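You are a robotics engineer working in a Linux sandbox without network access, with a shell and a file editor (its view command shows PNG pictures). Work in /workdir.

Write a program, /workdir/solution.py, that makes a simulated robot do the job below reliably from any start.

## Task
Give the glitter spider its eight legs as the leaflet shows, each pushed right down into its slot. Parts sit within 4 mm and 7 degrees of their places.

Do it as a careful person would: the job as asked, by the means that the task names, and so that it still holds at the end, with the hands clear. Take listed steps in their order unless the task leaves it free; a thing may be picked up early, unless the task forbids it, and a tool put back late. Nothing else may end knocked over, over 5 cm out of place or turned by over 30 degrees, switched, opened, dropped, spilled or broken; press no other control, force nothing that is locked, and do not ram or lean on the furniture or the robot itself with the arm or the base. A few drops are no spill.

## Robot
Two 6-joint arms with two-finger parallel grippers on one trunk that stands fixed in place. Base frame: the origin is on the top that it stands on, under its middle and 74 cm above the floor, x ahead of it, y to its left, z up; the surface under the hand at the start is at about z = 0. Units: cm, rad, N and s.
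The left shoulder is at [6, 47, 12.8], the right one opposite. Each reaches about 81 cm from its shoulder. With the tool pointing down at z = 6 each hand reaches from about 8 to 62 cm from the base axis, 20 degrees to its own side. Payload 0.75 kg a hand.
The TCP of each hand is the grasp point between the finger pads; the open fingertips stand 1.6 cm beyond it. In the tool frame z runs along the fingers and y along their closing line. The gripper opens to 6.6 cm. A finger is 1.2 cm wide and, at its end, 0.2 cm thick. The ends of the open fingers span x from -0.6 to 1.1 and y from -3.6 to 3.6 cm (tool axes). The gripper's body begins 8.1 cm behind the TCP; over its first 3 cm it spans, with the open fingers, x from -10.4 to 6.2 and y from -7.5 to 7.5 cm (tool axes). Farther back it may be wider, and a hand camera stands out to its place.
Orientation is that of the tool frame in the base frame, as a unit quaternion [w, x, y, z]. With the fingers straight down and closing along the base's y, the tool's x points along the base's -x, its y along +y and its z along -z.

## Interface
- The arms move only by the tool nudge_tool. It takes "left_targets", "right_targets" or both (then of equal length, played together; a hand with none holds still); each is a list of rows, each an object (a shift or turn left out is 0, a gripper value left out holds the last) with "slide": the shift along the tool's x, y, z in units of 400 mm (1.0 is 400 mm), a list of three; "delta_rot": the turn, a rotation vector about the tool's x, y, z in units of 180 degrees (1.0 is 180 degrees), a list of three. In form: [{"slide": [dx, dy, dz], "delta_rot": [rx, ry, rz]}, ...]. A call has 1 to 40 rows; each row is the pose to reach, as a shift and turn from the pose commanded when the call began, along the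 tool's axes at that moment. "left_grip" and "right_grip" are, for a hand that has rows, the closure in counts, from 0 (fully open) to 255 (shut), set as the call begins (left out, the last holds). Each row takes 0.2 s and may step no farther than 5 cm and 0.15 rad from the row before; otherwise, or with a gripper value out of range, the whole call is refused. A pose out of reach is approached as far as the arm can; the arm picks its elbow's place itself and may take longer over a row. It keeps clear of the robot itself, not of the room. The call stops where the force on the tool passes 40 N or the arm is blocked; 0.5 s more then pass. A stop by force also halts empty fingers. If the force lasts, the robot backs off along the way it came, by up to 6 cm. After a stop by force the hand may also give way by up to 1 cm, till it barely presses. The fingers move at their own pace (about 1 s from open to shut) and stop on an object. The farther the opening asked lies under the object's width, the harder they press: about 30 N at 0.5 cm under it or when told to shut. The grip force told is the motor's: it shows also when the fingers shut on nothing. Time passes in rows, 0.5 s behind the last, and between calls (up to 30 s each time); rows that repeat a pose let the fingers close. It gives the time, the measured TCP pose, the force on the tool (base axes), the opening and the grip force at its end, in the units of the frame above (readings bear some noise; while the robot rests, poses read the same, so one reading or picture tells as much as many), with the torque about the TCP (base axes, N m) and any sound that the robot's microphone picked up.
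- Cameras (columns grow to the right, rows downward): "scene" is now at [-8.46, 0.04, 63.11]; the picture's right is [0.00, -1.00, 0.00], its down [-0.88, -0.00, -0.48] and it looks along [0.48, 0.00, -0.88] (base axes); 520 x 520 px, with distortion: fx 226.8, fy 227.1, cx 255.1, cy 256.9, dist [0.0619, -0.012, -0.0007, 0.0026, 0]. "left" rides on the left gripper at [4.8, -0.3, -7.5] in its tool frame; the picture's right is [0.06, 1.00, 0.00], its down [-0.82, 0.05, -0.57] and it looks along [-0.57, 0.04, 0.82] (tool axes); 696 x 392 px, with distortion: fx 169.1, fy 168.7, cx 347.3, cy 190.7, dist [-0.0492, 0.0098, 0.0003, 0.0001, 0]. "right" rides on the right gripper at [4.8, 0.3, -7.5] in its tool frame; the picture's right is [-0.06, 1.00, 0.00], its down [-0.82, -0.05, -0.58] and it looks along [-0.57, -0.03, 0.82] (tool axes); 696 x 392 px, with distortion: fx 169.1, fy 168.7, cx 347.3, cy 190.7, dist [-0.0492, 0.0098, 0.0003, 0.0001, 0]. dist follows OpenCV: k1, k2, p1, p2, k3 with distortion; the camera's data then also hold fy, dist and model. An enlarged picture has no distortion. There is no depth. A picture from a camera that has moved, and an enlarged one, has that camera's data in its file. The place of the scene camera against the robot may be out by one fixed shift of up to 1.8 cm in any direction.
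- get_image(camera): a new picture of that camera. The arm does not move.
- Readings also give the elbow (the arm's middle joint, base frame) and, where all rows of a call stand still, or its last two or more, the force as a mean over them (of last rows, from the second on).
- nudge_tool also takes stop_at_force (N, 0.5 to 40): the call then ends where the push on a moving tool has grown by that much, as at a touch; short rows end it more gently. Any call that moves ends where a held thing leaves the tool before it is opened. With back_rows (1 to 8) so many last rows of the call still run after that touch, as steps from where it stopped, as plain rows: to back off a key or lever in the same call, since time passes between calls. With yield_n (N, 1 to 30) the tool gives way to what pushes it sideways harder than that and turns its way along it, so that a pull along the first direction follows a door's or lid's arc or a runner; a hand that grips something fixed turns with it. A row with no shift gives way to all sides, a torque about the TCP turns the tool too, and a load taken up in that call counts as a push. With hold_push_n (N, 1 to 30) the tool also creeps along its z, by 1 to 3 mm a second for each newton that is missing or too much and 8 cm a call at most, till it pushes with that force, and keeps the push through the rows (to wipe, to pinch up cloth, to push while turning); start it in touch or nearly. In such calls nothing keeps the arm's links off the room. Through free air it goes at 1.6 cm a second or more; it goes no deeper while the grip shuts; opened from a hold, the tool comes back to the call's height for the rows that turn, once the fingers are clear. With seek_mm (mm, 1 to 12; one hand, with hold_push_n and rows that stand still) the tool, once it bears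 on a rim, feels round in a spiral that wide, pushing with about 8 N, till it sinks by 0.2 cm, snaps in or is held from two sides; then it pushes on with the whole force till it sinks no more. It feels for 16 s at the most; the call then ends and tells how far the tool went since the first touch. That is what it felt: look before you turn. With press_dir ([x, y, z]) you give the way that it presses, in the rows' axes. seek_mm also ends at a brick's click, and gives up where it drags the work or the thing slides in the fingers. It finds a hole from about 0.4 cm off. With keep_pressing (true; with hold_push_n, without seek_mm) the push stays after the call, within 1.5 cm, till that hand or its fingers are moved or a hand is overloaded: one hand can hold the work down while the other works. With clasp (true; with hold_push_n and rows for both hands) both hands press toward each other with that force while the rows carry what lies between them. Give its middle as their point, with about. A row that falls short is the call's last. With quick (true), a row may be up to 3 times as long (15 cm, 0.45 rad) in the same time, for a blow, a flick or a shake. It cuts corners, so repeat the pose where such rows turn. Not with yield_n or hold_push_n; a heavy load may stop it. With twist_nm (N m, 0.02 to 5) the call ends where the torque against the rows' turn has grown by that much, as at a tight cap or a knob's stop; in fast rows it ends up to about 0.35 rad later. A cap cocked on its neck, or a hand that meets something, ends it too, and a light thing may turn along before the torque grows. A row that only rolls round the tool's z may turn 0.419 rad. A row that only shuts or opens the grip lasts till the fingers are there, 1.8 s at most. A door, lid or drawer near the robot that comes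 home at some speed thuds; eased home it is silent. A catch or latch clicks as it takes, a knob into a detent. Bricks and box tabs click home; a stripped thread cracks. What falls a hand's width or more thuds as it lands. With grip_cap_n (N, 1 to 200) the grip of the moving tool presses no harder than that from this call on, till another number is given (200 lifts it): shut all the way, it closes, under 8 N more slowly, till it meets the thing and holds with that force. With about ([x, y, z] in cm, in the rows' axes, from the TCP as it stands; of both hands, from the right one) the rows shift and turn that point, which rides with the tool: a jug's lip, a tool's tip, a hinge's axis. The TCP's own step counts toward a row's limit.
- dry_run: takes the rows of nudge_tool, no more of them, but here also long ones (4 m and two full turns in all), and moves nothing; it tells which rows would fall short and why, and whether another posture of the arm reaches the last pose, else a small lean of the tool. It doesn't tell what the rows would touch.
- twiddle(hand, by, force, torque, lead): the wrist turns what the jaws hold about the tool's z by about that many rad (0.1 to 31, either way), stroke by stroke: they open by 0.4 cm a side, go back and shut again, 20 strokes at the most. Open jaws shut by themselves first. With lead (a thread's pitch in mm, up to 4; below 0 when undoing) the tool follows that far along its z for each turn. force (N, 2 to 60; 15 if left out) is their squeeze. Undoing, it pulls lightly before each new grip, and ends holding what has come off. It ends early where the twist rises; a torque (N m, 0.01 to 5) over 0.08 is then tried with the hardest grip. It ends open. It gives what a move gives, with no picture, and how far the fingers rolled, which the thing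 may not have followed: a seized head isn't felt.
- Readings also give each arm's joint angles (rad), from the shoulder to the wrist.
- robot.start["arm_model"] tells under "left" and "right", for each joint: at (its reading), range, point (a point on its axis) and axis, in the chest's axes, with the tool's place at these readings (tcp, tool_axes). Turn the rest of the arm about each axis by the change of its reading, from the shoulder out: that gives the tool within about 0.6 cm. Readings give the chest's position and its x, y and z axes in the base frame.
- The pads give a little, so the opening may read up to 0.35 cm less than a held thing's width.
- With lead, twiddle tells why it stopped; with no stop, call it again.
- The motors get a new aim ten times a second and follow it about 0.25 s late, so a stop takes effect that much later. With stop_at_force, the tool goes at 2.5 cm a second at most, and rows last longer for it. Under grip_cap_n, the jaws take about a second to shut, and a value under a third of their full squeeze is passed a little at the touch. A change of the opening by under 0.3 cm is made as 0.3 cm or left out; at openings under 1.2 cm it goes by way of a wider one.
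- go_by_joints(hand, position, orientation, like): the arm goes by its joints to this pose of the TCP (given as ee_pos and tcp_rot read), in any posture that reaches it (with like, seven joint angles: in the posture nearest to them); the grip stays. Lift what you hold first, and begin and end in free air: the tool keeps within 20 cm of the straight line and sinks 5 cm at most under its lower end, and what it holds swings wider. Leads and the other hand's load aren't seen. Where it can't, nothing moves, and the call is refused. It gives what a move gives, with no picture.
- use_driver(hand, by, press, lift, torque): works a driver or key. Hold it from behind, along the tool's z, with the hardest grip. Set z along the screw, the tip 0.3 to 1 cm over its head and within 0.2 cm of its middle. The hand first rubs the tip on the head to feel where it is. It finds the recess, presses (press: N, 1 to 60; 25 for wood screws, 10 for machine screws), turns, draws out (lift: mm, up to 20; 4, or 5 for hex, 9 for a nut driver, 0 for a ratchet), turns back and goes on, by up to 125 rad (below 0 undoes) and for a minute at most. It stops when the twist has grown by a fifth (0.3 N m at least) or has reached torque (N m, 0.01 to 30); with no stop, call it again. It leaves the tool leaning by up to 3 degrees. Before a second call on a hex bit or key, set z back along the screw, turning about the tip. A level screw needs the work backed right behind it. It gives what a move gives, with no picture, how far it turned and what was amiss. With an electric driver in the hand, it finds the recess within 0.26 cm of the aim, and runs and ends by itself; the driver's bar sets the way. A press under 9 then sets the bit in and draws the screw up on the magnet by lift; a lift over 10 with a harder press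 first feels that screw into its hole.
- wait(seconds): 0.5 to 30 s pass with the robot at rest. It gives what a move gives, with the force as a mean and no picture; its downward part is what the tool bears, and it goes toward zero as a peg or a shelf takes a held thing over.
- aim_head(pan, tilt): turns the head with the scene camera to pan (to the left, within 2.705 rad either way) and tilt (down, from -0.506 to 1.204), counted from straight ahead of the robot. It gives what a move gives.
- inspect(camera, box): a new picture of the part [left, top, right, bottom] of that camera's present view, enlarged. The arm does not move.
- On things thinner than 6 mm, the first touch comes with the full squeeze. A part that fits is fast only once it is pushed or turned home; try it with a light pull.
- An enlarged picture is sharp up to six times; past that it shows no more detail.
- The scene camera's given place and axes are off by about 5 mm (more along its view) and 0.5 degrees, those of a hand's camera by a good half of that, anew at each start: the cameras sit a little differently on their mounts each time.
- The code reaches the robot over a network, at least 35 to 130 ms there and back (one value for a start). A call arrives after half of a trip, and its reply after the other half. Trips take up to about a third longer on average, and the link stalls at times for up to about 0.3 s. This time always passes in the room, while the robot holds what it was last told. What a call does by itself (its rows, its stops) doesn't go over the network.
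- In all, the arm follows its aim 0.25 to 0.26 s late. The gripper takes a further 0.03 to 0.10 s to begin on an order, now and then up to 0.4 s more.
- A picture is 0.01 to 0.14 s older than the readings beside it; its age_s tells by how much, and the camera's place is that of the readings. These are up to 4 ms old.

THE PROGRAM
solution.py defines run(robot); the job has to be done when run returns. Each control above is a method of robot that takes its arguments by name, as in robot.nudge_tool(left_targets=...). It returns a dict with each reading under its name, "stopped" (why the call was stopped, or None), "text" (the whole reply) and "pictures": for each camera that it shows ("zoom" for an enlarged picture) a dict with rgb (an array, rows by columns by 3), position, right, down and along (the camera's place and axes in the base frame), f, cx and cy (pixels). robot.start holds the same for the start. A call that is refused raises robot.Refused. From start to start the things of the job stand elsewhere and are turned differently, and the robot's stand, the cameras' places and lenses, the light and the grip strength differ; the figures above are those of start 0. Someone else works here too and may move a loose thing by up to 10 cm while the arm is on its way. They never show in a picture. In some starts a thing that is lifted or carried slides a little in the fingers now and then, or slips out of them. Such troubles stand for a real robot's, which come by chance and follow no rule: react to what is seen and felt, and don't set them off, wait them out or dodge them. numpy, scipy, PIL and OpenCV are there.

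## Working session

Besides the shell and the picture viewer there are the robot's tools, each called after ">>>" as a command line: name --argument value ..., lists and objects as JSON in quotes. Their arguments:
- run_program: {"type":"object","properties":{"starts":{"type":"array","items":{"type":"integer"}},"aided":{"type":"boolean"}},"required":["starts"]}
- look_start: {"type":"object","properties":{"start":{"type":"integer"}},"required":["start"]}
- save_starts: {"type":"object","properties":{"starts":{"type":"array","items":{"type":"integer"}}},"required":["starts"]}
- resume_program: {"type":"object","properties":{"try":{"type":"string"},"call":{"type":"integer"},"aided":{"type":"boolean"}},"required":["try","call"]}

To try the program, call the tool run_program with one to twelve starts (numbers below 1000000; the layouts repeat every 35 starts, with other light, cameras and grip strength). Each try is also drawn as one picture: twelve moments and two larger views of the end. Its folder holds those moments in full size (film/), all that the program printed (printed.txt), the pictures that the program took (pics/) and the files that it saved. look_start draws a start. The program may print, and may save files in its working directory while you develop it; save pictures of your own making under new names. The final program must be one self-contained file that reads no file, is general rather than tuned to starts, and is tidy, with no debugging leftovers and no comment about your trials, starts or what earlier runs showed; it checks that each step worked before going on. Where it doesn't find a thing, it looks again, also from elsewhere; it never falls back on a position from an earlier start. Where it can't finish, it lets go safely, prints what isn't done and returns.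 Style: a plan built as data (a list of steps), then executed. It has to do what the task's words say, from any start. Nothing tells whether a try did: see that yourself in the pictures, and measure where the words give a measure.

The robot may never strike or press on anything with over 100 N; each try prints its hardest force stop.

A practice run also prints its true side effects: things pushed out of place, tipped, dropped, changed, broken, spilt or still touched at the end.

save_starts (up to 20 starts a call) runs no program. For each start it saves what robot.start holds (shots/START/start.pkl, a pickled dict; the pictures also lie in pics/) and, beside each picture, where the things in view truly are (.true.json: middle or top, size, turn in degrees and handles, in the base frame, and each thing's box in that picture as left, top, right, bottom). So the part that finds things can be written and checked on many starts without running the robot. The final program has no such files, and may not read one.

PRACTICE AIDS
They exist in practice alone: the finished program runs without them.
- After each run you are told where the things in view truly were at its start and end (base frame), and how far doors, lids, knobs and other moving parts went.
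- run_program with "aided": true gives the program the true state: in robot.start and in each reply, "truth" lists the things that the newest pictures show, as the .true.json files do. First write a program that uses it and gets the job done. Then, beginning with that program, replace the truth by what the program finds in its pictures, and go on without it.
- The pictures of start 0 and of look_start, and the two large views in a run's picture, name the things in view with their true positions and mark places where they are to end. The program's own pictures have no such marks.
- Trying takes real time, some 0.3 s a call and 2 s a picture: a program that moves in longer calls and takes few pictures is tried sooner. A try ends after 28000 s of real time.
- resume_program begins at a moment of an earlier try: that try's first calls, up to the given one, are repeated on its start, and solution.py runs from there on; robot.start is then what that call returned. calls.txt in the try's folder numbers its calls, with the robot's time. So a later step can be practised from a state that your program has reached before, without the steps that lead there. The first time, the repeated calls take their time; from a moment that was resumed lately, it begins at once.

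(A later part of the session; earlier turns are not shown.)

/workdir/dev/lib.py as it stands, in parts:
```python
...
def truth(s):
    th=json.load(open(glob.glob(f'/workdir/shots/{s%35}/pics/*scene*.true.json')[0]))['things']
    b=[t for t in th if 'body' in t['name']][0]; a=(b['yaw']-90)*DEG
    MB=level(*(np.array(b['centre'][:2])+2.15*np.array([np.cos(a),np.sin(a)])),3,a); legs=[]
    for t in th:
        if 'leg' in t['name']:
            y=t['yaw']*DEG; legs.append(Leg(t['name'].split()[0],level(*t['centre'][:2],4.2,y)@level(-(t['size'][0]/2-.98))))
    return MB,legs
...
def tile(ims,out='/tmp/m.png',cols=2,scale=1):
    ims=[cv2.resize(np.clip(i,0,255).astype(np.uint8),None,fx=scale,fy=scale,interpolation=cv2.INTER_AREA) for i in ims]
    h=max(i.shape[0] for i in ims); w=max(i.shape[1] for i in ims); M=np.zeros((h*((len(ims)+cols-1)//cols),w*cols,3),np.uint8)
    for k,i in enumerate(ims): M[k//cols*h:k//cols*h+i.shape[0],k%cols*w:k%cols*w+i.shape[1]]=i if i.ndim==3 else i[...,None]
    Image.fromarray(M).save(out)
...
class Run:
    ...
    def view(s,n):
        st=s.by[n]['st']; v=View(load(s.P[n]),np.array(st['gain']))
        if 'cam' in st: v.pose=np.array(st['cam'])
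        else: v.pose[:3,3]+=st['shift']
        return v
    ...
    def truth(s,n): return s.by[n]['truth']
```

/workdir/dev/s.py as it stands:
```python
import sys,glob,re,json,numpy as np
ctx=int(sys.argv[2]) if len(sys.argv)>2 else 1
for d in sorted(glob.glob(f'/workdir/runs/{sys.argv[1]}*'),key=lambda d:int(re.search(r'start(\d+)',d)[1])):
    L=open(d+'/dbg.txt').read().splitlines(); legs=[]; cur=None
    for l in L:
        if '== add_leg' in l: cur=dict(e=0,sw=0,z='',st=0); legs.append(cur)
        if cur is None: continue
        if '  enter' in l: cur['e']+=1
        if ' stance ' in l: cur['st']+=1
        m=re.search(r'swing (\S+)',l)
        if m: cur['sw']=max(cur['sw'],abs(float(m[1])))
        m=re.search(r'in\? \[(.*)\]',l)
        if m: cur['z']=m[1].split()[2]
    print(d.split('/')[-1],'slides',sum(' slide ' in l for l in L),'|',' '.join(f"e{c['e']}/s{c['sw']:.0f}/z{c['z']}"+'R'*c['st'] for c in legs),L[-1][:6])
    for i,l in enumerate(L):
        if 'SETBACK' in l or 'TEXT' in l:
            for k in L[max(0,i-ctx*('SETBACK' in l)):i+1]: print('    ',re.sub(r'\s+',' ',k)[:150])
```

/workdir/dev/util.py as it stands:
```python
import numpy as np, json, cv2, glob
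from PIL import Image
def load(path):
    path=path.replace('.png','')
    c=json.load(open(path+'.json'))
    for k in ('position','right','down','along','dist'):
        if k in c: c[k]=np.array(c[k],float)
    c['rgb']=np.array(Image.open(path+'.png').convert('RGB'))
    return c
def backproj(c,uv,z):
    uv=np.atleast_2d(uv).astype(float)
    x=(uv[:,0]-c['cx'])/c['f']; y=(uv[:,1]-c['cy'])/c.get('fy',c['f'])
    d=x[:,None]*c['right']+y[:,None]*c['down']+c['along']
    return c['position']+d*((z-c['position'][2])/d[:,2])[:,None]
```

>>> run_program --starts '[3,36,9,14,18,24,25,26,32,13,61,4]' --aided true

```text
start 3: the program ran to its end; ended at 962 s after 729 calls; force stops 0; side effects: none; picture: runs/018_start3/film.png
truly, at the start (base frame, cm): spider body middle [27.6, -9.0, 3.4], turned 47.0 degrees; long spider leg middle [20.3, -35.4, 7.0], turned -79.0 degrees; short spider leg middle [26.0, -33.1, 5.9], turned -79.0 degrees; long spider leg middle [32.1, -33.2, 7.0], turned -79.0 degrees; short spider leg middle [37.8, -30.8, 5.9], turned -79.0 degrees; short spider leg middle [20.7, 17.8, 5.9], turned 94.0 degrees; short spider leg middle [26.7, 18.3, 5.9], turned 94.0 degrees; long spider leg middle [32.6, 20.0, 7.0], turned 94.0 degrees; long spider leg middle [38.6, 20.4, 7.0], turned 94.0 degrees; spider fittings board middle [29.1, -33.7, 2.1], turned -79.0 degrees; spider parts board middle [29.6, 19.6, 2.1], turned -86.0 degrees; spider leaflet middle [55.5, -6.4, 13.3], turned -92.0 degrees
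truly, at the end (base frame, cm): spider body middle [28.7, -1.1, 3.4], turned 89.0 degrees; long spider leg middle [23.6, -16.5, 0.4], turned 2.0 degrees; short spider leg middle [32.9, -8.0, 4.7], turned -73.0 degrees; long spider leg middle [24.5, -6.5, 5.8], turned -140.0 degrees; short spider leg middle [28.7, -8.0, 4.7], turned -107.0 degrees; short spider leg middle [33.1, 5.6, 4.7], turned 72.0 degrees; short spider leg middle [28.8, 5.7, 4.7], turned 107.0 degrees; long spider leg middle [37.3, 4.1, 5.8], turned 40.0 degrees; long spider leg middle [24.5, 4.3, 5.8], turned 139.0 degrees; spider fittings board middle [28.0, -34.3, 2.1], turned -78.0 degrees; spider parts board middle [29.1, 20.1, 2.1], turned -86.0 degrees
Setback: the right arm was stopped: stopped in row 11 (right hand): the held th.
Setback: no long leg is to be seen.
Setback: no long leg is to be seen.
Setback: no long leg is to be seen.
Setback: no long leg is to be seen.
Setback: no long leg is to be seen.
Setback: no long leg is to be seen.
Setback: no long leg is to be seen.
Setback: no long leg is to be seen.
Not done: the front right leg(s).

start 36: the program ran to its end; ended at 687 s after 501 calls; force stops 0; side effects: none; picture: runs/018_start36/film.png
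truly, at the start (base frame, cm): spider body middle [38.9, 3.3, 3.4], turned -159.0 degrees; long spider leg middle [24.9, -21.7, 7.0], turned -111.0 degrees; short spider leg middle [31.0, -22.6, 5.9], turned -111.0 degrees; long spider leg middle [36.2, -25.9, 7.0], turned -111.0 degrees; short spider leg middle [42.2, -26.9, 5.9], turned -111.0 degrees; short spider leg middle [23.4, 29.9, 5.9], turned 95.0 degrees; short spider leg middle [29.4, 30.4, 5.9], turned 95.0 degrees; long spider leg middle [35.3, 32.1, 7.0], turned 95.0 degrees; long spider leg middle [41.2, 32.6, 7.0], turned 95.0 degrees; spider fittings board middle [33.3, -24.8, 2.1], turned -111.0 degrees; spider parts board middle [32.2, 31.7, 2.1], turned -85.0 degrees; spider leaflet middle [60.1, 4.9, 13.3], turned -88.0 degrees
truly, at the end (base frame, cm): spider body middle [23.3, 0.5, 3.4], turned -150.0 degrees; long spider leg middle [14.4, 5.2, 5.8], turned 160.0 degrees; short spider leg middle [15.3, 0.7, 4.7], turned -168.0 degrees; long spider leg middle [30.1, -0.6, 5.8], turned -21.0 degrees; short spider leg middle [17.4, -2.9, 4.7], turned -133.0 degrees; short spider leg middle [29.2, 3.9, 4.7], turned 12.0 degrees; short spider leg middle [27.1, 7.5, 4.7], turned 46.0 degrees; long spider leg middle [20.8, -5.9, 5.8], turned -101.0 degrees; long spider leg middle [23.7, 10.5, 5.8], turned 80.0 degrees; spider parts board middle [31.2, 32.2, 2.1], turned -87.0 degrees; spider fittings board middle [32.6, -25.6, 2.1], turned -110.0 degrees
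All eight legs are in.

start 9: the program ran to its end; ended at 684 s after 522 calls; force stops 0; side effects: none; picture: runs/018_start9/film.png
truly, at the start (base frame, cm): spider body middle [13.2, -2.0, 3.4], turned -14.0 degrees; long spider leg middle [15.2, -25.2, 7.0], turned -95.0 degrees; short spider leg middle [21.3, -24.5, 5.9], turned -95.0 degrees; long spider leg middle [27.2, -26.3, 7.0], turned -95.0 degrees; short spider leg middle [33.3, -25.7, 5.9], turned -95.0 degrees; short spider leg middle [15.7, 22.9, 5.9], turned 113.0 degrees; short spider leg middle [21.3, 25.3, 5.9], turned 113.0 degrees; long spider leg middle [26.3, 28.7, 7.0], turned 113.0 degrees; long spider leg middle [31.8, 31.1, 7.0], turned 113.0 degrees; spider leaflet middle [51.0, -4.6, 13.3], turned -93.0 degrees; spider fittings board middle [24.1, -26.0, 2.1], turned -95.0 degrees; spider parts board middle [23.6, 27.4, 2.1], turned -67.0 degrees
truly, at the end (base frame, cm): spider body middle [22.2, 1.7, 3.4], turned -5.0 degrees; long spider leg middle [26.8, -7.2, 5.8], turned -54.0 degrees; short spider leg middle [28.6, -3.1, 4.7], turned -21.0 degrees; long spider leg middle [17.2, 6.3, 5.8], turned 125.0 degrees; short spider leg middle [28.9, 1.1, 4.7], turned 13.0 degrees; short spider leg middle [15.0, -2.0, 4.7], turned -167.0 degrees; short spider leg middle [15.4, 2.2, 4.7], turned 158.0 degrees; long spider leg middle [27.9, 5.4, 5.8], turned 45.0 degrees; long spider leg middle [16.2, -6.4, 5.8], turned -134.0 degrees; spider fittings board middle [23.4, -26.8, 2.1], turned -95.0 degrees; spider parts board middle [23.1, 27.9, 2.1], turned -67.0 degrees; spider leaflet middle [51.0, -4.6, 13.3], turned -93.0 degrees
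All eight legs are in.

start 14: the program ran to its end; ended at 688 s after 528 calls; force stops 0; side effects: none; picture: runs/018_start14/film.png
truly, at the start (base frame, cm): spider body middle [37.0, -9.1, 3.4], turned 121.0 degrees; long spider leg middle [24.5, -40.0, 7.0], turned -76.0 degrees; short spider leg middle [30.0, -37.3, 5.9], turned -76.0 degrees; long spider leg middle [36.1, -37.0, 7.0], turned -76.0 degrees; short spider leg middle [41.7, -34.3, 5.9], turned -76.0 degrees; short spider leg middle [25.9, 17.4, 5.9], turned 93.0 degrees; short spider leg middle [31.9, 17.7, 5.9], turned 93.0 degrees; long spider leg middle [37.8, 19.3, 7.0], turned 93.0 degrees; long spider leg middle [43.8, 19.6, 7.0], turned 93.0 degrees; spider fittings board middle [33.2, -37.7, 2.1], turned -76.0 degrees; spider parts board middle [34.8, 18.9, 2.1], turned -87.0 degrees; spider leaflet middle [60.7, -10.7, 13.3], turned -91.0 degrees
truly, at the end (base frame, cm): spider body middle [21.8, -4.4, 3.4], turned 160.0 degrees; long spider leg middle [25.4, -10.2, 5.8], turned -70.0 degrees; short spider leg middle [28.3, -6.6, 4.7], turned -36.0 degrees; long spider leg middle [19.5, 5.4, 5.8], turned 111.0 degrees; short spider leg middle [29.6, -2.6, 4.7], turned -2.0 degrees; short spider leg middle [15.4, -2.0, 4.7], turned 178.0 degrees; short spider leg middle [16.8, 1.9, 4.7], turned 143.0 degrees; long spider leg middle [15.3, -6.5, 5.8], turned -149.0 degrees; long spider leg middle [29.7, 1.9, 5.8], turned 30.0 degrees; spider fittings board middle [32.3, -38.0, 2.1], turned -74.0 degrees; spider parts board middle [34.4, 19.4, 2.1], turned -88.0 degrees
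All eight legs are in.

start 18: the program ran to its end; ended at 750 s after 564 calls; force stops 0; side effects: none; picture: runs/018_start18/film.png
truly, at the start (base frame, cm): spider body middle [31.1, -7.3, 3.4], turned -82.0 degrees; long spider leg middle [22.1, -33.2, 7.0], turned -97.0 degrees; short spider leg middle [28.2, -32.8, 5.9], turned -97.0 degrees; long spider leg middle [34.0, -34.6, 7.0], turned -97.0 degrees; short spider leg middle [40.1, -34.1, 5.9], turned -97.0 degrees; short spider leg middle [21.1, 17.2, 5.9], turned 112.0 degrees; short spider leg middle [26.7, 19.5, 5.9], turned 112.0 degrees; long spider leg middle [31.8, 22.8, 7.0], turned 112.0 degrees; long spider leg middle [37.3, 25.1, 7.0], turned 112.0 degrees; spider parts board middle [29.0, 21.5, 2.1], turned -68.0 degrees; spider fittings board middle [31.0, -34.2, 2.1], turned -97.0 degrees; spider leaflet middle [56.0, -5.0, 13.3], turned -91.0 degrees
truly, at the end (base frame, cm): spider body middle [23.3, -4.3, 3.4], turned -110.0 degrees; long spider leg middle [25.4, -10.8, 5.8], turned -60.0 degrees; short spider leg middle [20.9, -10.7, 4.7], turned -93.0 degrees; long spider leg middle [17.1, 3.6, 5.8], turned 120.0 degrees; short spider leg middle [17.0, -9.3, 4.7], turned -127.0 degrees; short spider leg middle [21.6, 3.6, 4.7], turned 87.0 degrees; short spider leg middle [25.5, 2.2, 4.7], turned 54.0 degrees; long spider leg middle [13.4, -6.4, 5.8], turned -160.0 degrees; long spider leg middle [29.0, -0.7, 5.8], turned 20.0 degrees; spider fittings board middle [29.9, -34.8, 2.1], turned -95.0 degrees; spider parts board middle [28.1, 23.1, 2.1], turned -70.0 degrees
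Setback: the right hand does not see the body where it was.
All eight legs are in.

start 24: the program ran to its end; ended at 724 s after 539 calls; force stops 0; side effects: none; picture: runs/018_start24/film.png
truly, at the start (base frame, cm): spider body middle [16.7, 2.5, 3.4], turned 6.0 degrees; long spider leg middle [14.2, -22.3, 7.0], turned -106.0 degrees; short spider leg middle [20.3, -22.8, 5.9], turned -106.0 degrees; long spider leg middle [25.7, -25.6, 7.0], turned -106.0 degrees; short spider leg middle [31.8, -26.1, 5.9], turned -106.0 degrees; short spider leg middle [16.8, 29.2, 5.9], turned 98.0 degrees; short spider leg middle [22.7, 30.0, 5.9], turned 98.0 degrees; long spider leg middle [28.5, 32.0, 7.0], turned 98.0 degrees; long spider leg middle [34.5, 32.9, 7.0], turned 98.0 degrees; spider leaflet middle [50.9, 3.5, 13.3], turned -88.0 degrees; spider fittings board middle [22.8, -24.7, 2.1], turned -106.0 degrees; spider parts board middle [25.5, 31.4, 2.1], turned -82.0 degrees
truly, at the end (base frame, cm): spider body middle [22.4, 2.0, 3.4], turned -7.0 degrees; long spider leg middle [17.5, 6.8, 5.8], turned 123.0 degrees; short spider leg middle [28.6, -3.0, 4.7], turned -24.0 degrees; long spider leg middle [26.6, -7.1, 5.8], turned -56.0 degrees; short spider leg middle [15.1, -1.3, 4.7], turned -171.0 degrees; short spider leg middle [29.1, 1.1, 4.7], turned 9.0 degrees; short spider leg middle [15.6, 2.8, 4.7], turned 156.0 degrees; long spider leg middle [28.2, 5.5, 5.8], turned 43.0 degrees; long spider leg middle [16.0, -5.8, 5.8], turned -137.0 degrees; spider parts board middle [25.3, 31.8, 2.1], turned -83.0 degrees; spider fittings board middle [22.4, -25.4, 2.1], turned -105.0 degrees
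All eight legs are in.

start 25: the program ran to its end; ended at 1171 s after 942 calls; force stops 0; side effects: none; picture: runs/018_start25/film.png
truly, at the start (base frame, cm): spider body middle [38.1, -10.8, 3.4], turned -5.0 degrees; long spider leg middle [26.0, -32.7, 7.0], turned -91.0 degrees; short spider leg middle [32.0, -31.5, 5.9], turned -91.0 degrees; long spider leg middle [38.0, -32.8, 7.0], turned -91.0 degrees; short spider leg middle [44.0, -31.7, 5.9], turned -91.0 degrees; short spider leg middle [25.4, 18.0, 5.9], turned 91.0 degrees; short spider leg middle [31.4, 18.2, 5.9], turned 91.0 degrees; long spider leg middle [37.4, 19.5, 7.0], turned 91.0 degrees; long spider leg middle [43.4, 19.6, 7.0], turned 91.0 degrees; spider parts board middle [34.3, 19.3, 2.1], turned -89.0 degrees; spider fittings board middle [34.9, -32.7, 2.1], turned -91.0 degrees; spider leaflet middle [60.4, -2.7, 13.3], turned -87.0 degrees
truly, at the end (base frame, cm): spider body middle [23.4, -2.1, 3.4], turned -26.0 degrees; long spider leg middle [20.5, 4.1, 5.8], turned 104.0 degrees; short spider leg middle [27.6, -8.9, 4.7], turned -43.0 degrees; long spider leg middle [14.6, -18.6, 0.4], turned 54.0 degrees; short spider leg middle [29.4, -5.1, 4.7], turned -9.0 degrees; short spider leg middle [17.3, 0.9, 4.7], turned 135.0 degrees; short spider leg middle [15.4, -2.9, 4.7], turned 170.0 degrees; long spider leg middle [30.1, -0.7, 5.8], turned 23.0 degrees; long spider leg middle [24.4, -12.2, 5.8], turned -77.0 degrees; spider fittings board middle [34.3, -33.1, 2.1], turned -90.0 degrees; spider parts board middle [34.0, 19.6, 2.1], turned -90.0 degrees
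Setback: the right hand does not see the body where it was.
Setback: the tab does not go into the rear right slot.
Setback: the right arm was stopped: stopped in row 4 (right hand): the held thi.
Setback: no long leg is to be seen.
Setback: no long leg is to be seen.
Setback: no long leg is to be seen.
Setback: no long leg is to be seen.
Setback: no long leg is to be seen.
Setback: no long leg is to be seen.
Setback: no long leg is to be seen.
Setback: no long leg is to be seen.
Not done: the front right leg(s).

start 26: the program ran to its end; ended at 697 s after 520 calls; force stops 0; side effects: none; picture: runs/018_start26/film.png
truly, at the start (base frame, cm): spider body middle [24.3, -4.7, 3.4], turned -4.0 degrees; long spider leg middle [27.8, -35.6, 7.0], turned -86.0 degrees; short spider leg middle [33.7, -33.9, 5.9], turned -86.0 degrees; long spider leg middle [39.7, -34.7, 7.0], turned -86.0 degrees; short spider leg middle [45.6, -33.1, 5.9], turned -86.0 degrees; short spider leg middle [23.1, 17.8, 5.9], turned 88.0 degrees; short spider leg middle [29.1, 17.5, 5.9], turned 88.0 degrees; long spider leg middle [35.1, 18.5, 7.0], turned 88.0 degrees; long spider leg middle [41.1, 18.2, 7.0], turned 88.0 degrees; spider fittings board middle [36.7, -34.9, 2.1], turned -86.0 degrees; spider parts board middle [32.0, 18.4, 2.1], turned -92.0 degrees; spider leaflet middle [61.0, -4.1, 13.3], turned -90.0 degrees
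truly, at the end (base frame, cm): spider body middle [21.3, -3.1, 3.4], turned 1.0 degrees; long spider leg middle [26.8, -11.6, 5.8], turned -48.0 degrees; short spider leg middle [14.6, -7.4, 4.7], turned -163.0 degrees; long spider leg middle [16.1, -11.7, 5.8], turned -130.0 degrees; short spider leg middle [28.2, -7.2, 4.7], turned -16.0 degrees; short spider leg middle [14.5, -3.3, 4.7], turned 164.0 degrees; short spider leg middle [28.1, -3.1, 4.7], turned 18.0 degrees; long spider leg middle [26.6, 1.2, 5.8], turned 51.0 degrees; long spider leg middle [15.9, 1.0, 5.8], turned 131.0 degrees; spider fittings board middle [35.6, -35.3, 2.1], turned -84.0 degrees; spider parts board middle [31.6, 19.0, 2.1], turned -93.0 degrees
All eight legs are in.

start 32: the program ran to its end; ended at 643 s after 473 calls; force stops 0; side effects: none; picture: runs/018_start32/film.png
truly, at the start (base frame, cm): spider body middle [22.8, 0.7, 3.4], turned -63.0 degrees; long spider leg middle [16.4, -27.4, 7.0], turned -102.0 degrees; short spider leg middle [22.5, -27.5, 5.9], turned -102.0 degrees; long spider leg middle [28.1, -29.9, 7.0], turned -102.0 degrees; short spider leg middle [34.3, -30.0, 5.9], turned -102.0 degrees; short spider leg middle [16.5, 23.7, 5.9], turned 111.0 degrees; short spider leg middle [22.1, 25.9, 5.9], turned 111.0 degrees; long spider leg middle [27.3, 29.1, 7.0], turned 111.0 degrees; long spider leg middle [32.9, 31.2, 7.0], turned 111.0 degrees; spider leaflet middle [51.8, -8.5, 13.3], turned -89.0 degrees; spider fittings board middle [25.2, -29.2, 2.1], turned -102.0 degrees; spider parts board middle [24.5, 27.9, 2.1], turned -69.0 degrees
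truly, at the end (base frame, cm): spider body middle [22.8, 0.7, 3.4], turned -63.0 degrees; long spider leg middle [12.8, 1.6, 5.8], turned 166.0 degrees; short spider leg middle [19.7, 6.7, 4.7], turned 100.0 degrees; long spider leg middle [29.0, -2.2, 5.8], turned -13.0 degrees; short spider leg middle [25.8, -5.4, 4.7], turned -46.0 degrees; short spider leg middle [15.9, 4.9, 4.7], turned 134.0 degrees; short spider leg middle [22.1, -7.3, 4.7], turned -80.0 degrees; long spider leg middle [24.2, 7.3, 5.8], turned 66.0 degrees; long spider leg middle [17.6, -7.9, 5.8], turned -113.0 degrees; spider fittings board middle [24.4, -30.2, 2.1], turned -101.0 degrees; spider parts board middle [23.8, 28.7, 2.1], turned -70.0 degrees; spider leaflet middle [51.8, -8.5, 13.3], turned -89.0 degrees
All eight legs are in.

start 13: the program ran to its end; ended at 797 s after 582 calls; force stops 0; side effects: none; picture: runs/018_start13/film.png
truly, at the start (base frame, cm): spider body middle [27.0, -0.1, 3.4], turned -19.0 degrees; long spider leg middle [23.9, -24.1, 7.0], turned -87.0 degrees; short spider leg middle [29.9, -22.6, 5.9], turned -87.0 degrees; long spider leg middle [35.9, -23.5, 7.0], turned -87.0 degrees; short spider leg middle [41.8, -22.0, 5.9], turned -87.0 degrees; short spider leg middle [23.5, 28.7, 5.9], turned 81.0 degrees; short spider leg middle [29.4, 27.8, 5.9], turned 81.0 degrees; long spider leg middle [35.5, 28.1, 7.0], turned 81.0 degrees; long spider leg middle [41.4, 27.1, 7.0], turned 81.0 degrees; spider parts board middle [32.5, 28.4, 2.1], turned -99.0 degrees; spider fittings board middle [32.9, -23.6, 2.1], turned -87.0 degrees; spider leaflet middle [62.4, 2.0, 13.3], turned -89.0 degrees
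truly, at the end (base frame, cm): spider body middle [22.0, 2.1, 3.4], turned 3.0 degrees; long spider leg middle [27.9, -6.0, 5.8], turned -46.0 degrees; short spider leg middle [15.4, -2.5, 4.7], turned -160.0 degrees; long spider leg middle [16.4, 6.0, 5.8], turned 134.0 degrees; short spider leg middle [29.0, -1.7, 4.7], turned -13.0 degrees; short spider leg middle [28.8, 2.5, 4.7], turned 20.0 degrees; short spider leg middle [15.2, 1.7, 4.7], turned 167.0 degrees; long spider leg middle [17.2, -6.7, 5.8], turned -126.0 degrees; long spider leg middle [27.1, 6.6, 5.8], turned 53.0 degrees; spider parts board middle [31.6, 29.0, 2.1], turned -100.0 degrees; spider fittings board middle [32.4, -24.1, 2.1], turned -86.0 degrees
Setback: the right hand does not see the body where it was.
Setback: the left hand does not see the body where it was.
Setback: the left hand does not see the body where it was.
Setback: the left hand does not see the body where it was.
All eight legs are in.

start 61: the program ran to its end; ended at 806 s after 579 calls; force stops 0; side effects: none; picture: runs/018_start61/film.png
truly, at the start (base frame, cm): spider body middle [24.3, -4.7, 3.4], turned -4.0 degrees; long spider leg middle [27.8, -35.6, 7.0], turned -86.0 degrees; short spider leg middle [33.7, -33.9, 5.9], turned -86.0 degrees; long spider leg middle [39.7, -34.7, 7.0], turned -86.0 degrees; short spider leg middle [45.6, -33.1, 5.9], turned -86.0 degrees; short spider leg middle [23.1, 17.8, 5.9], turned 88.0 degrees; short spider leg middle [29.1, 17.5, 5.9], turned 88.0 degrees; long spider leg middle [35.1, 18.5, 7.0], turned 88.0 degrees; long spider leg middle [41.1, 18.2, 7.0], turned 88.0 degrees; spider parts board middle [32.0, 18.4, 2.1],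 turned -92.0 degrees; spider fittings board middle [36.7, -34.9, 2.1], turned -86.0 degrees; spider leaflet middle [61.0, -4.1, 13.3], turned -90.0 degrees
truly, at the end (base frame, cm): spider body middle [21.2, -2.5, 3.4], turned -2.0 degrees; long spider leg middle [26.3, -11.2, 5.8], turned -51.0 degrees; short spider leg middle [28.0, -2.8, 4.7], turned 16.0 degrees; long spider leg middle [39.1, -33.7, 8.0], turned -84.0 degrees; short spider leg middle [27.9, -7.0, 4.7], turned -18.0 degrees; short spider leg middle [14.4, -2.4, 4.7], turned 161.0 degrees; short spider leg middle [14.3, -6.6, 4.7], turned -165.0 degrees; long spider leg middle [26.7, 1.5, 5.8], turned 48.0 degrees; long spider leg middle [16.0, 1.8, 5.8], turned 128.0 degrees; spider fittings board middle [35.6, -35.2, 2.1], turned -84.0 degrees; spider parts board middle [32.0, 18.6, 2.1], turned -93.0 degrees
Setback: the right arm was stopped: stopped in row 5 (right hand): the held thi.
Setback: the right hand does not see the long leg where it was.
Setback: the right hand does not see the long leg where it was.
Setback: the right hand does not see the long leg where it was.
Setback: the right hand does not see the long leg where it was.
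Setback: the right hand does not see the long leg where it was.
Setback: the right hand does not see the long leg where it was.
Setback: the right hand does not see the long leg where it was.
Not done: the front right leg(s).

start 4: the program ran to its end; ended at 698 s after 537 calls; force stops 0; side effects: none; picture: runs/018_start4/film.png
truly, at the start (base frame, cm): spider body middle [24.7, -3.0, 3.4], turned -64.0 degrees; long spider leg middle [22.3, -25.5, 7.0], turned -97.0 degrees; short spider leg middle [28.4, -25.0, 5.9], turned -97.0 degrees; long spider leg middle [34.2, -26.9, 7.0], turned -97.0 degrees; short spider leg middle [40.3, -26.5, 5.9], turned -97.0 degrees; short spider leg middle [18.6, 29.6, 5.9], turned 86.0 degrees; short spider leg middle [24.6, 29.2, 5.9], turned 86.0 degrees; long spider leg middle [30.7, 30.0, 7.0], turned 86.0 degrees; long spider leg middle [36.7, 29.6, 7.0], turned 86.0 degrees; spider parts board middle [27.6, 30.0, 2.1], turned -94.0 degrees; spider leaflet middle [54.6, 7.6, 13.3], turned -91.0 degrees; spider fittings board middle [31.2, -26.5, 2.1], turned -97.0 degrees
truly, at the end (base frame, cm): spider body middle [23.3, 0.7, 3.4], turned -12.0 degrees; long spider leg middle [26.7, -8.8, 5.8], turned -63.0 degrees; short spider leg middle [29.1, -4.9, 4.7], turned -28.0 degrees; long spider leg middle [19.0, 5.9, 5.8], turned 118.0 degrees; short spider leg middle [30.0, -0.8, 4.7], turned 6.0 degrees; short spider leg middle [16.7, 2.1, 4.7], turned 151.0 degrees; short spider leg middle [15.8, -2.0, 4.7], turned -175.0 degrees; long spider leg middle [16.3, -6.5, 5.8], turned -142.0 degrees; long spider leg middle [29.5, 3.6, 5.8], turned 37.0 degrees; spider parts board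 middle [26.9, 30.6, 2.1], turned -95.0 degrees; spider fittings board middle [30.3, -27.2, 2.1], turned -95.0 degrees
All eight legs are in.
```

```bash
cd /workdir && cp -r src src_v4 && python3 dev/s.py 018 1 | grep -v "no long leg\|survey\|ease" | cut -c1-210
```

```text
018_start3 slides 2 | e5/s4/z1.5R e5/s6/z1.2 e5/s2/z0.3 e5/s2/z0.7 e5/s4/z1.5 e6/s2/z1.4 e4/s2/z1.2 e0/s0/z [727] 
     [55] TEXT left hand out of reach, approached as far as the arm can: row 3 (row 3: the arm is stretched; short by 1.5 cm and 0.0 rad)
     [98] TEXT stopped in row 11 (right hand): the held thing left the tool; the commanded pose is now the measured one
     [98] TEXT stopped in row 11 (right hand): the held thing left the tool; the commanded pose is now the measured one
     [98] SETBACK the right arm was stopped: stopped in row 11 (right hand): the held thing left the tool; the commanded pose is now the measured one
018_start4 slides 1 | e4/s5/z-2.6 e8/s14/z3.3 e4/s7/z1.4 e4/s6/z1.4 e5/s6/z1.9 e5/s2/z1.3 e4/s13/z-2.4R e4/s6/z3.1 [537] 
018_start9 slides 1 | e6/s2/z1.5 e6/s7/z-2. e6/s3/z0.3 e7/s2/z0.6 e4/s2/z1.4 e6/s2/z0.8 e4/s3/z-5.5 e5/s1/z-1.3 [522] 
018_start13 slides 2 | e4/s3/z0.2 e5/s3/z1.4 e5/s3/z0.2 e4/s3/z0.8 e6/s1/z1.8 e4/s2/z1.1 e5/s2/z1.1 e4/s3/z-4. [582] 
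     [25] sight body 2 31 0.09 [ -9.4 -16. 1.4 -0.8 -0.4 10. ]
     [25] SETBACK the right hand does not see the body where it was
     [497] sight body 0.2 32 0.64 [-0.2 -0.1 0.2 -0. -0.1 -0. ]
     [497] SETBACK the left hand does not see the body where it was
     [516] sight body 0.2 32 0.62 [-0.2 0.1 -0. 0. -0. 0. ]
     [516] SETBACK the left hand does not see the body where it was
     [535] sight body 0.2 33 0.72 [-0. 0.3 -0.4 0.1 0.1 0.1]
     [535] SETBACK the left hand does not see the body where it was
018_start14 slides 1 | e4/s2/z1.2 e4/s11/z2.9 e5/s3/z0.8 e4/s2/z0.5 e5/s2/z1.5 e6/s3/z1.6 e7/s13/z-4.1 e6/s2/z-1.6 [528] 
     [1] TEXT left hand out of reach, approached as far as the arm can: row 1 (row 1: the arm is stretched; short by 0.7 cm and 0.0 rad)
     [58] TEXT left hand out of reach, approached as far as the arm can: row 4 (row 4: the arm is stretched; short by 1.6 cm and 0.0 rad)
018_start18 slides 3 | e9/s16/z-3.3 e5/s5/z-3.7 e4/s2/z0.6 e6/s4/z0.8 e5/s5/z1.4 e8/s1/z0.7 e4/s1/z-5.5 e5/s1/z-0.9 [564] 
     [47] sight body 2 24 0.07 [ 7. -16.7 7.1 0.4 0.3 3.1]
     [47] SETBACK the right hand does not see the body where it was
     [87] TEXT left hand out of reach, approached as far as the arm can: row 3 (row 3: the arm is stretched; short by 1.6 cm and 0.0 rad)
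018_start24 slides 1 | e4/s3/z1. e6/s8/z0.8 e5/s6/z0.2 e6/s3/z0.7 e4/s1/z1.6 e4/s5/z1. e4/s5/z-1.5 e5/s9/z-1.7R [539] 
018_start25 slides 2 | e6/s2/z0.7 e12/s21/z-4.4RRRRRRRR e6/s4/z0.9 e4/s1/z0.4 e4/s2/z1.4 e5/s6/z1.3 e6/s2/z0.9 e0/s0/z [940] 
     [1] TEXT left hand out of reach, approached as far as the arm can: row 2 (row 2: the arm is stretched; short by 1.0 cm and 0.0 rad)
     [27] sight body 2 21 0.06 [-19.1 -1.5 -3.9 0. -0.3 5.9]
     [27] SETBACK the right hand does not see the body where it was
     [66] TEXT left hand out of reach, approached as far as the arm can: row 3 (row 3: the arm is stretched; short by 2.0 cm and 0.0 rad)
     [311] sight load 84 0.54 [-4.4 -0.5 -3.6 -0.4 20.5 0.5] swing 20.48 hand -4.6 true 5
     [316] SETBACK the tab does not go into the rear right slot
     [342] TEXT stopped in row 4 (right hand): the held thing left the tool; the commanded pose is now the measured one
     [342] TEXT stopped in row 4 (right hand): the held thing left the tool; the commanded pose is now the measured one
     [342] SETBACK the right arm was stopped: stopped in row 4 (right hand): the held thing left the tool; the commanded pose is now the measured one
     [809] TEXT left hand out of reach, approached as far as the arm can: row 2 (row 2: the arm is stretched; short by 1.0 cm and 0.0 rad)
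     [810] TEXT left hand out of reach, approached as far as the arm can: row 1 (row 1: the arm is stretched; short by 1.1 cm and 0.0 rad)
018_start26 slides 2 | e5/s2/z1.6 e5/s3/z1.3 e3/s4/z0.4 e5/s3/z0.8 e4/s1/z1.9 e4/s2/z1.2 e4/s7/z0.1 e5/s1/z0.4 [520] 
     [1] TEXT left hand out of reach, approached as far as the arm can: row 2 (row 2: joint 5 at its end (1 is at the shoulder); short by 0.6 cm and 0.0 ra
     [81] TEXT left hand out of reach, approached as far as the arm can: row 3 (row 3: the arm is stretched; short by 1.6 cm and 0.0 rad)
     [258] TEXT left hand out of reach, approached as far as the arm can: row 3 (row 3: the arm is stretched; short by 0.8 cm and 0.0 rad)
018_start32 slides 0 | e5/s5/z-2.8 e4/s1/z0.7 e5/s4/z0.1 e5/s3/z0.4 e4/s2/z1.5 e4/s1/z1.5 e6/s3/z0.7 e6/s1/z-3.7 [473] 
018_start36 slides 1 | e5/s7/z1. e5/s13/z3.1 e6/s6/z1.2 e9/s2/z0.8 e5/s2/z1.4 e4/s4/z1.3 e6/s6/z0.6 e4/s14/z1.9 [501] 
     [18] TEXT left hand out of reach, approached as far as the arm can: row 2 (row 2: the arm is stretched; short by 0.6 cm and 0.0 rad)
018_start61 slides 2 | e5/s2/z0.9 e6/s2/z-2.2 e4/s4/z0.5 e5/s11/z1.5 e4/s5/z1.7 e5/s4/z1.3 e5/s3/z1. e0/s0/z [576] 
     [77] TEXT left hand out of reach, approached as far as the arm can: row 2 (row 2: the arm is stretched; short by 0.3 cm and 0.0 rad)
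     [316] TEXT left hand out of reach, approached as far as the arm can: row 2 (row 2: the arm is stretched; short by 1.9 cm and 0.017 rad)
     [497] TEXT stopped in row 5 (right hand): the held thing left the tool; the commanded pose is now the measured one
     [497] TEXT stopped in row 5 (right hand): the held thing left the tool; the commanded pose is now the measured one
     [497] SETBACK the right arm was stopped: stopped in row 5 (right hand): the held thing left the tool; the commanded pose is now the measured one
     [510] sight leg 2.5 35 0.26 [-18.5 -14.2 -0.7 0.1 -0.2 -5.3]
     [510] SETBACK the right hand does not see the long leg where it was
     [521] sight leg 2.5 47 0.35 [-17.3 -13.6 -0.2 0.1 -0.1 2.8]
     [521] SETBACK the right hand does not see the long leg where it was
     [532] sight leg 2.5 39 0.29 [-17.7 -14.1 -0.6 -0.2 -0.1 -5.1]
     [532] SETBACK the right hand does not see the long leg where it was
     [543] sight leg 2.5 39 0.29 [-17.9 -14. -0.7 -0.2 -0.1 -5.3]
     [543] SETBACK the right hand does not see the long leg where it was
     [554] sight leg 2.5 40 0.27 [ 4.7 -6.7 0.1 -0.1 -0. -10.3]
     [554] SETBACK the right hand does not see the long leg where it was
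     [565] sight leg 2.5 39 0.29 [-17.6 -14.4 -0.5 0. -0.1 -5.1]
     [565] SETBACK the right hand does not see the long leg where it was
     [576] sight leg 2.5 49 0.36 [-17.5 -14.2 -0.1 0. -0.1 2.7]
     [576] SETBACK the right hand does not see the long leg where it was
```

```bash
cd /workdir && for s in 3:80:100 25:318:345 61:485:512; do IFS=: read a b c <<< "$s"; echo "--- $a"; awk -F'[][]' -v b=$b -v c=$c '$2>=b && $2<=c' runs/018_start$a/dbg.txt | cut -c1-170; done; python3 - <<'E'
import json
for s,ns in ((3,range(92,101)),(25,range(337,344)),(61,range(492,500))):
    L=[json.loads(l) for l in open(f'/workdir/runs/018_start{s}/log.jsonl')]
    for l in L:
        if l['n'] in ns and l['name']!='inspect':
            r=l['r']; print(s,l['n'],l['name'],r.get('clock'),r.get('right_ee_pos'),r.get('right_width'),r.get('right_gripper_force'),r.get('right_wrist_force'),r.get('sound'),[k for k in r if not k.startswith(('left','right','chest','head'))][2:])
E
```

```text
--- 3
[83] sight leg 2.5 114 0.93 [-2.8  0.8 -0.6 -0.   0.   0.3]
[85] sight leg 0.5 109 0.91 [ 0.3  0.6 -0.4  0.   0.   0.2]
[86] at leg [ 1.   0.2 -0.3 -0.1  0.2  0.3]
[88] sight load 86 0.72 [-0.2  0.   0.8  0.4  0.   1. ] swing -0.06 hand -0.2 true 0
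[96] sight load 90 0.46 [-0.4  0.1  8.4 -0.5  1.7 -1.3] swing 1.65 hand 0.2 true 2
[96] stance 18.0 -21.0 0.0 4.93
[98] TEXT stopped in row 11 (right hand): the held thing left the tool; the commanded pose is now the measured one
[98] SETBACK the right arm was stopped: stopped in row 11 (right hand): the held thing left the tool; the commanded pose is now the measured one
--- 25
[321] scene body 0.95 408 0.81
[321] survey [  21.8   -3.8 -118.6] true [22.5 -3.5] -118 shift [-2.1  0.  -0.8] s(44,-28,-91) l(43,14,92) s(31,14,91) s(25,14,91) l(25,-28,-91) s(31,-28,-91) t=431
[321] ease 1.93
[324] sight load 91 0.49 [ 1.8  0.   4.8  0.2 -4.3 -0.1] swing 16.17 hand -1.5 true 2
[324] stance 14.0 -26.0 45.0 4.05
[333] sight leg 0.5 97 0.8 [-1.1 -0.3  0.6 -0.1  0.  -0.5]
[335] at leg [-0.2  0.2 -0.4 -0.  -0.3 -0.2]
[337] sight load 119 0.72 [ 0.2  0.2  0.3 -0.1  0.  -0. ] swing 0.15 hand -4.8 true 5
[342] TEXT stopped in row 4 (right hand): the held thing left the tool; the commanded pose is now the measured one
[342] SETBACK the right arm was stopped: stopped in row 4 (right hand): the held thing left the tool; the commanded pose is now the measured one
--- 61
[488] sight leg 2.5 106 0.7 [-4.2 -6.6  1.9 -0.1  0.   2. ]
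[490] sight leg 0.5 103 0.86 [-1.1  0.9  2.6 -0.   0.  -0.1]
[491] at leg [ 0.5 -0.3 -1.1 -0.1 -0.  -0.2]
[493] sight load 87 0.72 [ 1.8  0.  -0.9 -0.   0.   0.1] swing 0.13 hand -0.1 true 0
[497] TEXT stopped in row 5 (right hand): the held thing left the tool; the commanded pose is now the measured one
[497] SETBACK the right arm was stopped: stopped in row 5 (right hand): the held thing left the tool; the commanded pose is now the measured one
[506] scene body 0.85 1123 0.82
[506] survey [ 20.9  -4.4 -92.1] true [21.1 -4.6] -92 shift [-0.4  1.   0.4] l(40,-29,-83) t=685
[506] ease 2.38
[510] sight leg 2.5 35 0.26 [-18.5 -14.2  -0.7   0.1  -0.2  -5.3]
[510] SETBACK the right hand does not see the long leg where it was
3 92 nudge_tool 151.5 [19.73, -31.13, 17.32] 0.68 27.8 [-0.1, -0.5, -1.6] None []
3 93 nudge_tool 152.9 [19.62, -31.01, 24.82] 0.68 28.1 [0.4, -0.8, -2.1] None []
3 97 nudge_tool 157.2 [19.32, -21.49, 24.76] 0.68 27.9 [-1.7, -3.2, -2.7] None []
3 98 nudge_tool 160.0 [19.34, -20.77, 10.36] 0.0 21.9 [0.3, 0.8, 2.1] None ['stopped in row 11 (right hand)']
3 99 nudge_tool 161.0 [19.34, -20.76, 10.34] 1.39 0.0 [-0.3, 0.6, 0.5] None []
3 100 nudge_tool 162.4 [19.17, -21.06, 10.71] 1.39 0.1 [-1.3, -0.4, -2.6] None []
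25 338 nudge_tool 428.9 [14.07, -26.06, 6.54] 0.68 33.2 [-0.6, 0.2, -2.7] None []
25 339 nudge_tool 430.7 [14.18, -25.62, 7.87] 0.68 33.2 [-0.3, 1.3, -1.5] None []
25 340 nudge_tool 432.1 [14.19, -25.51, 8.9] 0.68 33.0 [0.2, 0.9, -1.6] None []
25 341 nudge_tool 433.4 [14.17, -25.52, 14.75] 0.68 33.0 [0.5, -0.6, -2.8] None []
25 342 nudge_tool 434.8 [14.18, -25.34, 23.91] 0.0 25.0 [-0.2, -0.1, -0.4] None ['stopped in row 4 (right hand)']
25 343 nudge_tool 435.8 [14.22, -25.32, 23.94] 1.41 0.1 [0.4, 1.3, -0.4] None []
61 492 nudge_tool 659.8 [38.74, -30.6, 8.98] 0.68 27.1 [0.1, -0.7, 5.4] None []
61 494 nudge_tool 661.2 [38.36, -30.75, 8.98] 0.68 26.8 [1.7, 0.6, -2.8] None []
61 495 nudge_tool 663.2 [38.59, -30.71, 10.76] 0.68 26.5 [-1.0, -0.2, -1.6] None []
61 496 nudge_tool 664.8 [38.8, -30.58, 12.06] 0.71 27.1 [1.8, 1.3, -1.0] None []
61 497 nudge_tool 666.3 [38.89, -30.54, 17.99] 0.0 20.8 [-0.5, 0.1, -1.8] None ['stopped in row 5 (right hand)']
61 498 nudge_tool 667.3 [38.9, -30.54, 18.01] 1.4 0.0 [0.4, 0.0, 0.2] None []
61 499 nudge_tool 668.7 [38.71, -30.66, 18.58] 1.4 0.1 [-1.3, 0.5, -1.6] None []
```

```bash
cd /workdir && ls runs/018_start3/ runs/018_start3/film | head -40; cd dev; python3 - <<'E'
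from lib import *
ims=[]
for s,n in ((3,98),(25,342),(61,497)):
    R=Run(f'018_start{s}'); ns=[k for k in R.P if k>n][:3]
    for k in ns[1:3]: ims.append(R.view(k).rgb)
    print([ (t['name'],t['centre'],t.get('yaw'),t.get('tilt'),t['size']) for t in R.truth(ns[1]) if 'long' in t['name']])
tile(ims,cols=3)
E
```

```text
runs/018_start3/:
calls.txt
dbg.txt
film
film.png
log.jsonl
pics
printed.txt
solution.py

runs/018_start3/film:
00_0s.png
01_83s.png
02_144s.png
03_269s.png
04_393s.png
05_563s.png
06_646s.png
07_800s.png
08_842s.png
09_903s.png
10_933s.png
11_962s.png
[('long spider leg', [23.6, -16.5, 0.4], 2.0, 90, [12.6, 0.8, 11.5]), ('long spider leg', [32.0, -33.2, 7.0], -79.0, 0, [12.6, 0.8, 11.5]), ('long spider leg', [32.6, 20.0, 7.0], 94.0, 0, [12.6, 0.8, 11.5]), ('long spider leg', [38.6, 20.4, 7.0], 94.0, 0, [12.6, 0.8, 11.5])]
[('long spider leg', [25.8, -32.8, 7.0], -91.0, 0, [12.6, 0.8, 11.5]), ('long spider leg', [14.6, -18.6, 0.4], 54.0, 90, [12.6, 0.8, 11.5]), ('long spider leg', [30.2, -0.4, 5.8], 21.0, 0, [12.6, 0.8, 11.5]), ('long spider leg', [43.4, 19.6, 7.0], 91.0, 0, [12.6, 0.8, 11.5])]
[('long spider leg', [26.3, -11.2, 5.8], -51.0, 0, [12.6, 0.8, 11.5]), ('long spider leg', [39.1, -33.7, 8.0], -84.0, 11, [12.6, 0.8, 11.5]), ('long spider leg', [26.7, 1.5, 5.8], 48.0, 0, [12.6, 0.8, 11.5]), ('long spider leg', [16.0, 1.8, 5.8], 128.0, 0, [12.6, 0.8, 11.5])]
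```

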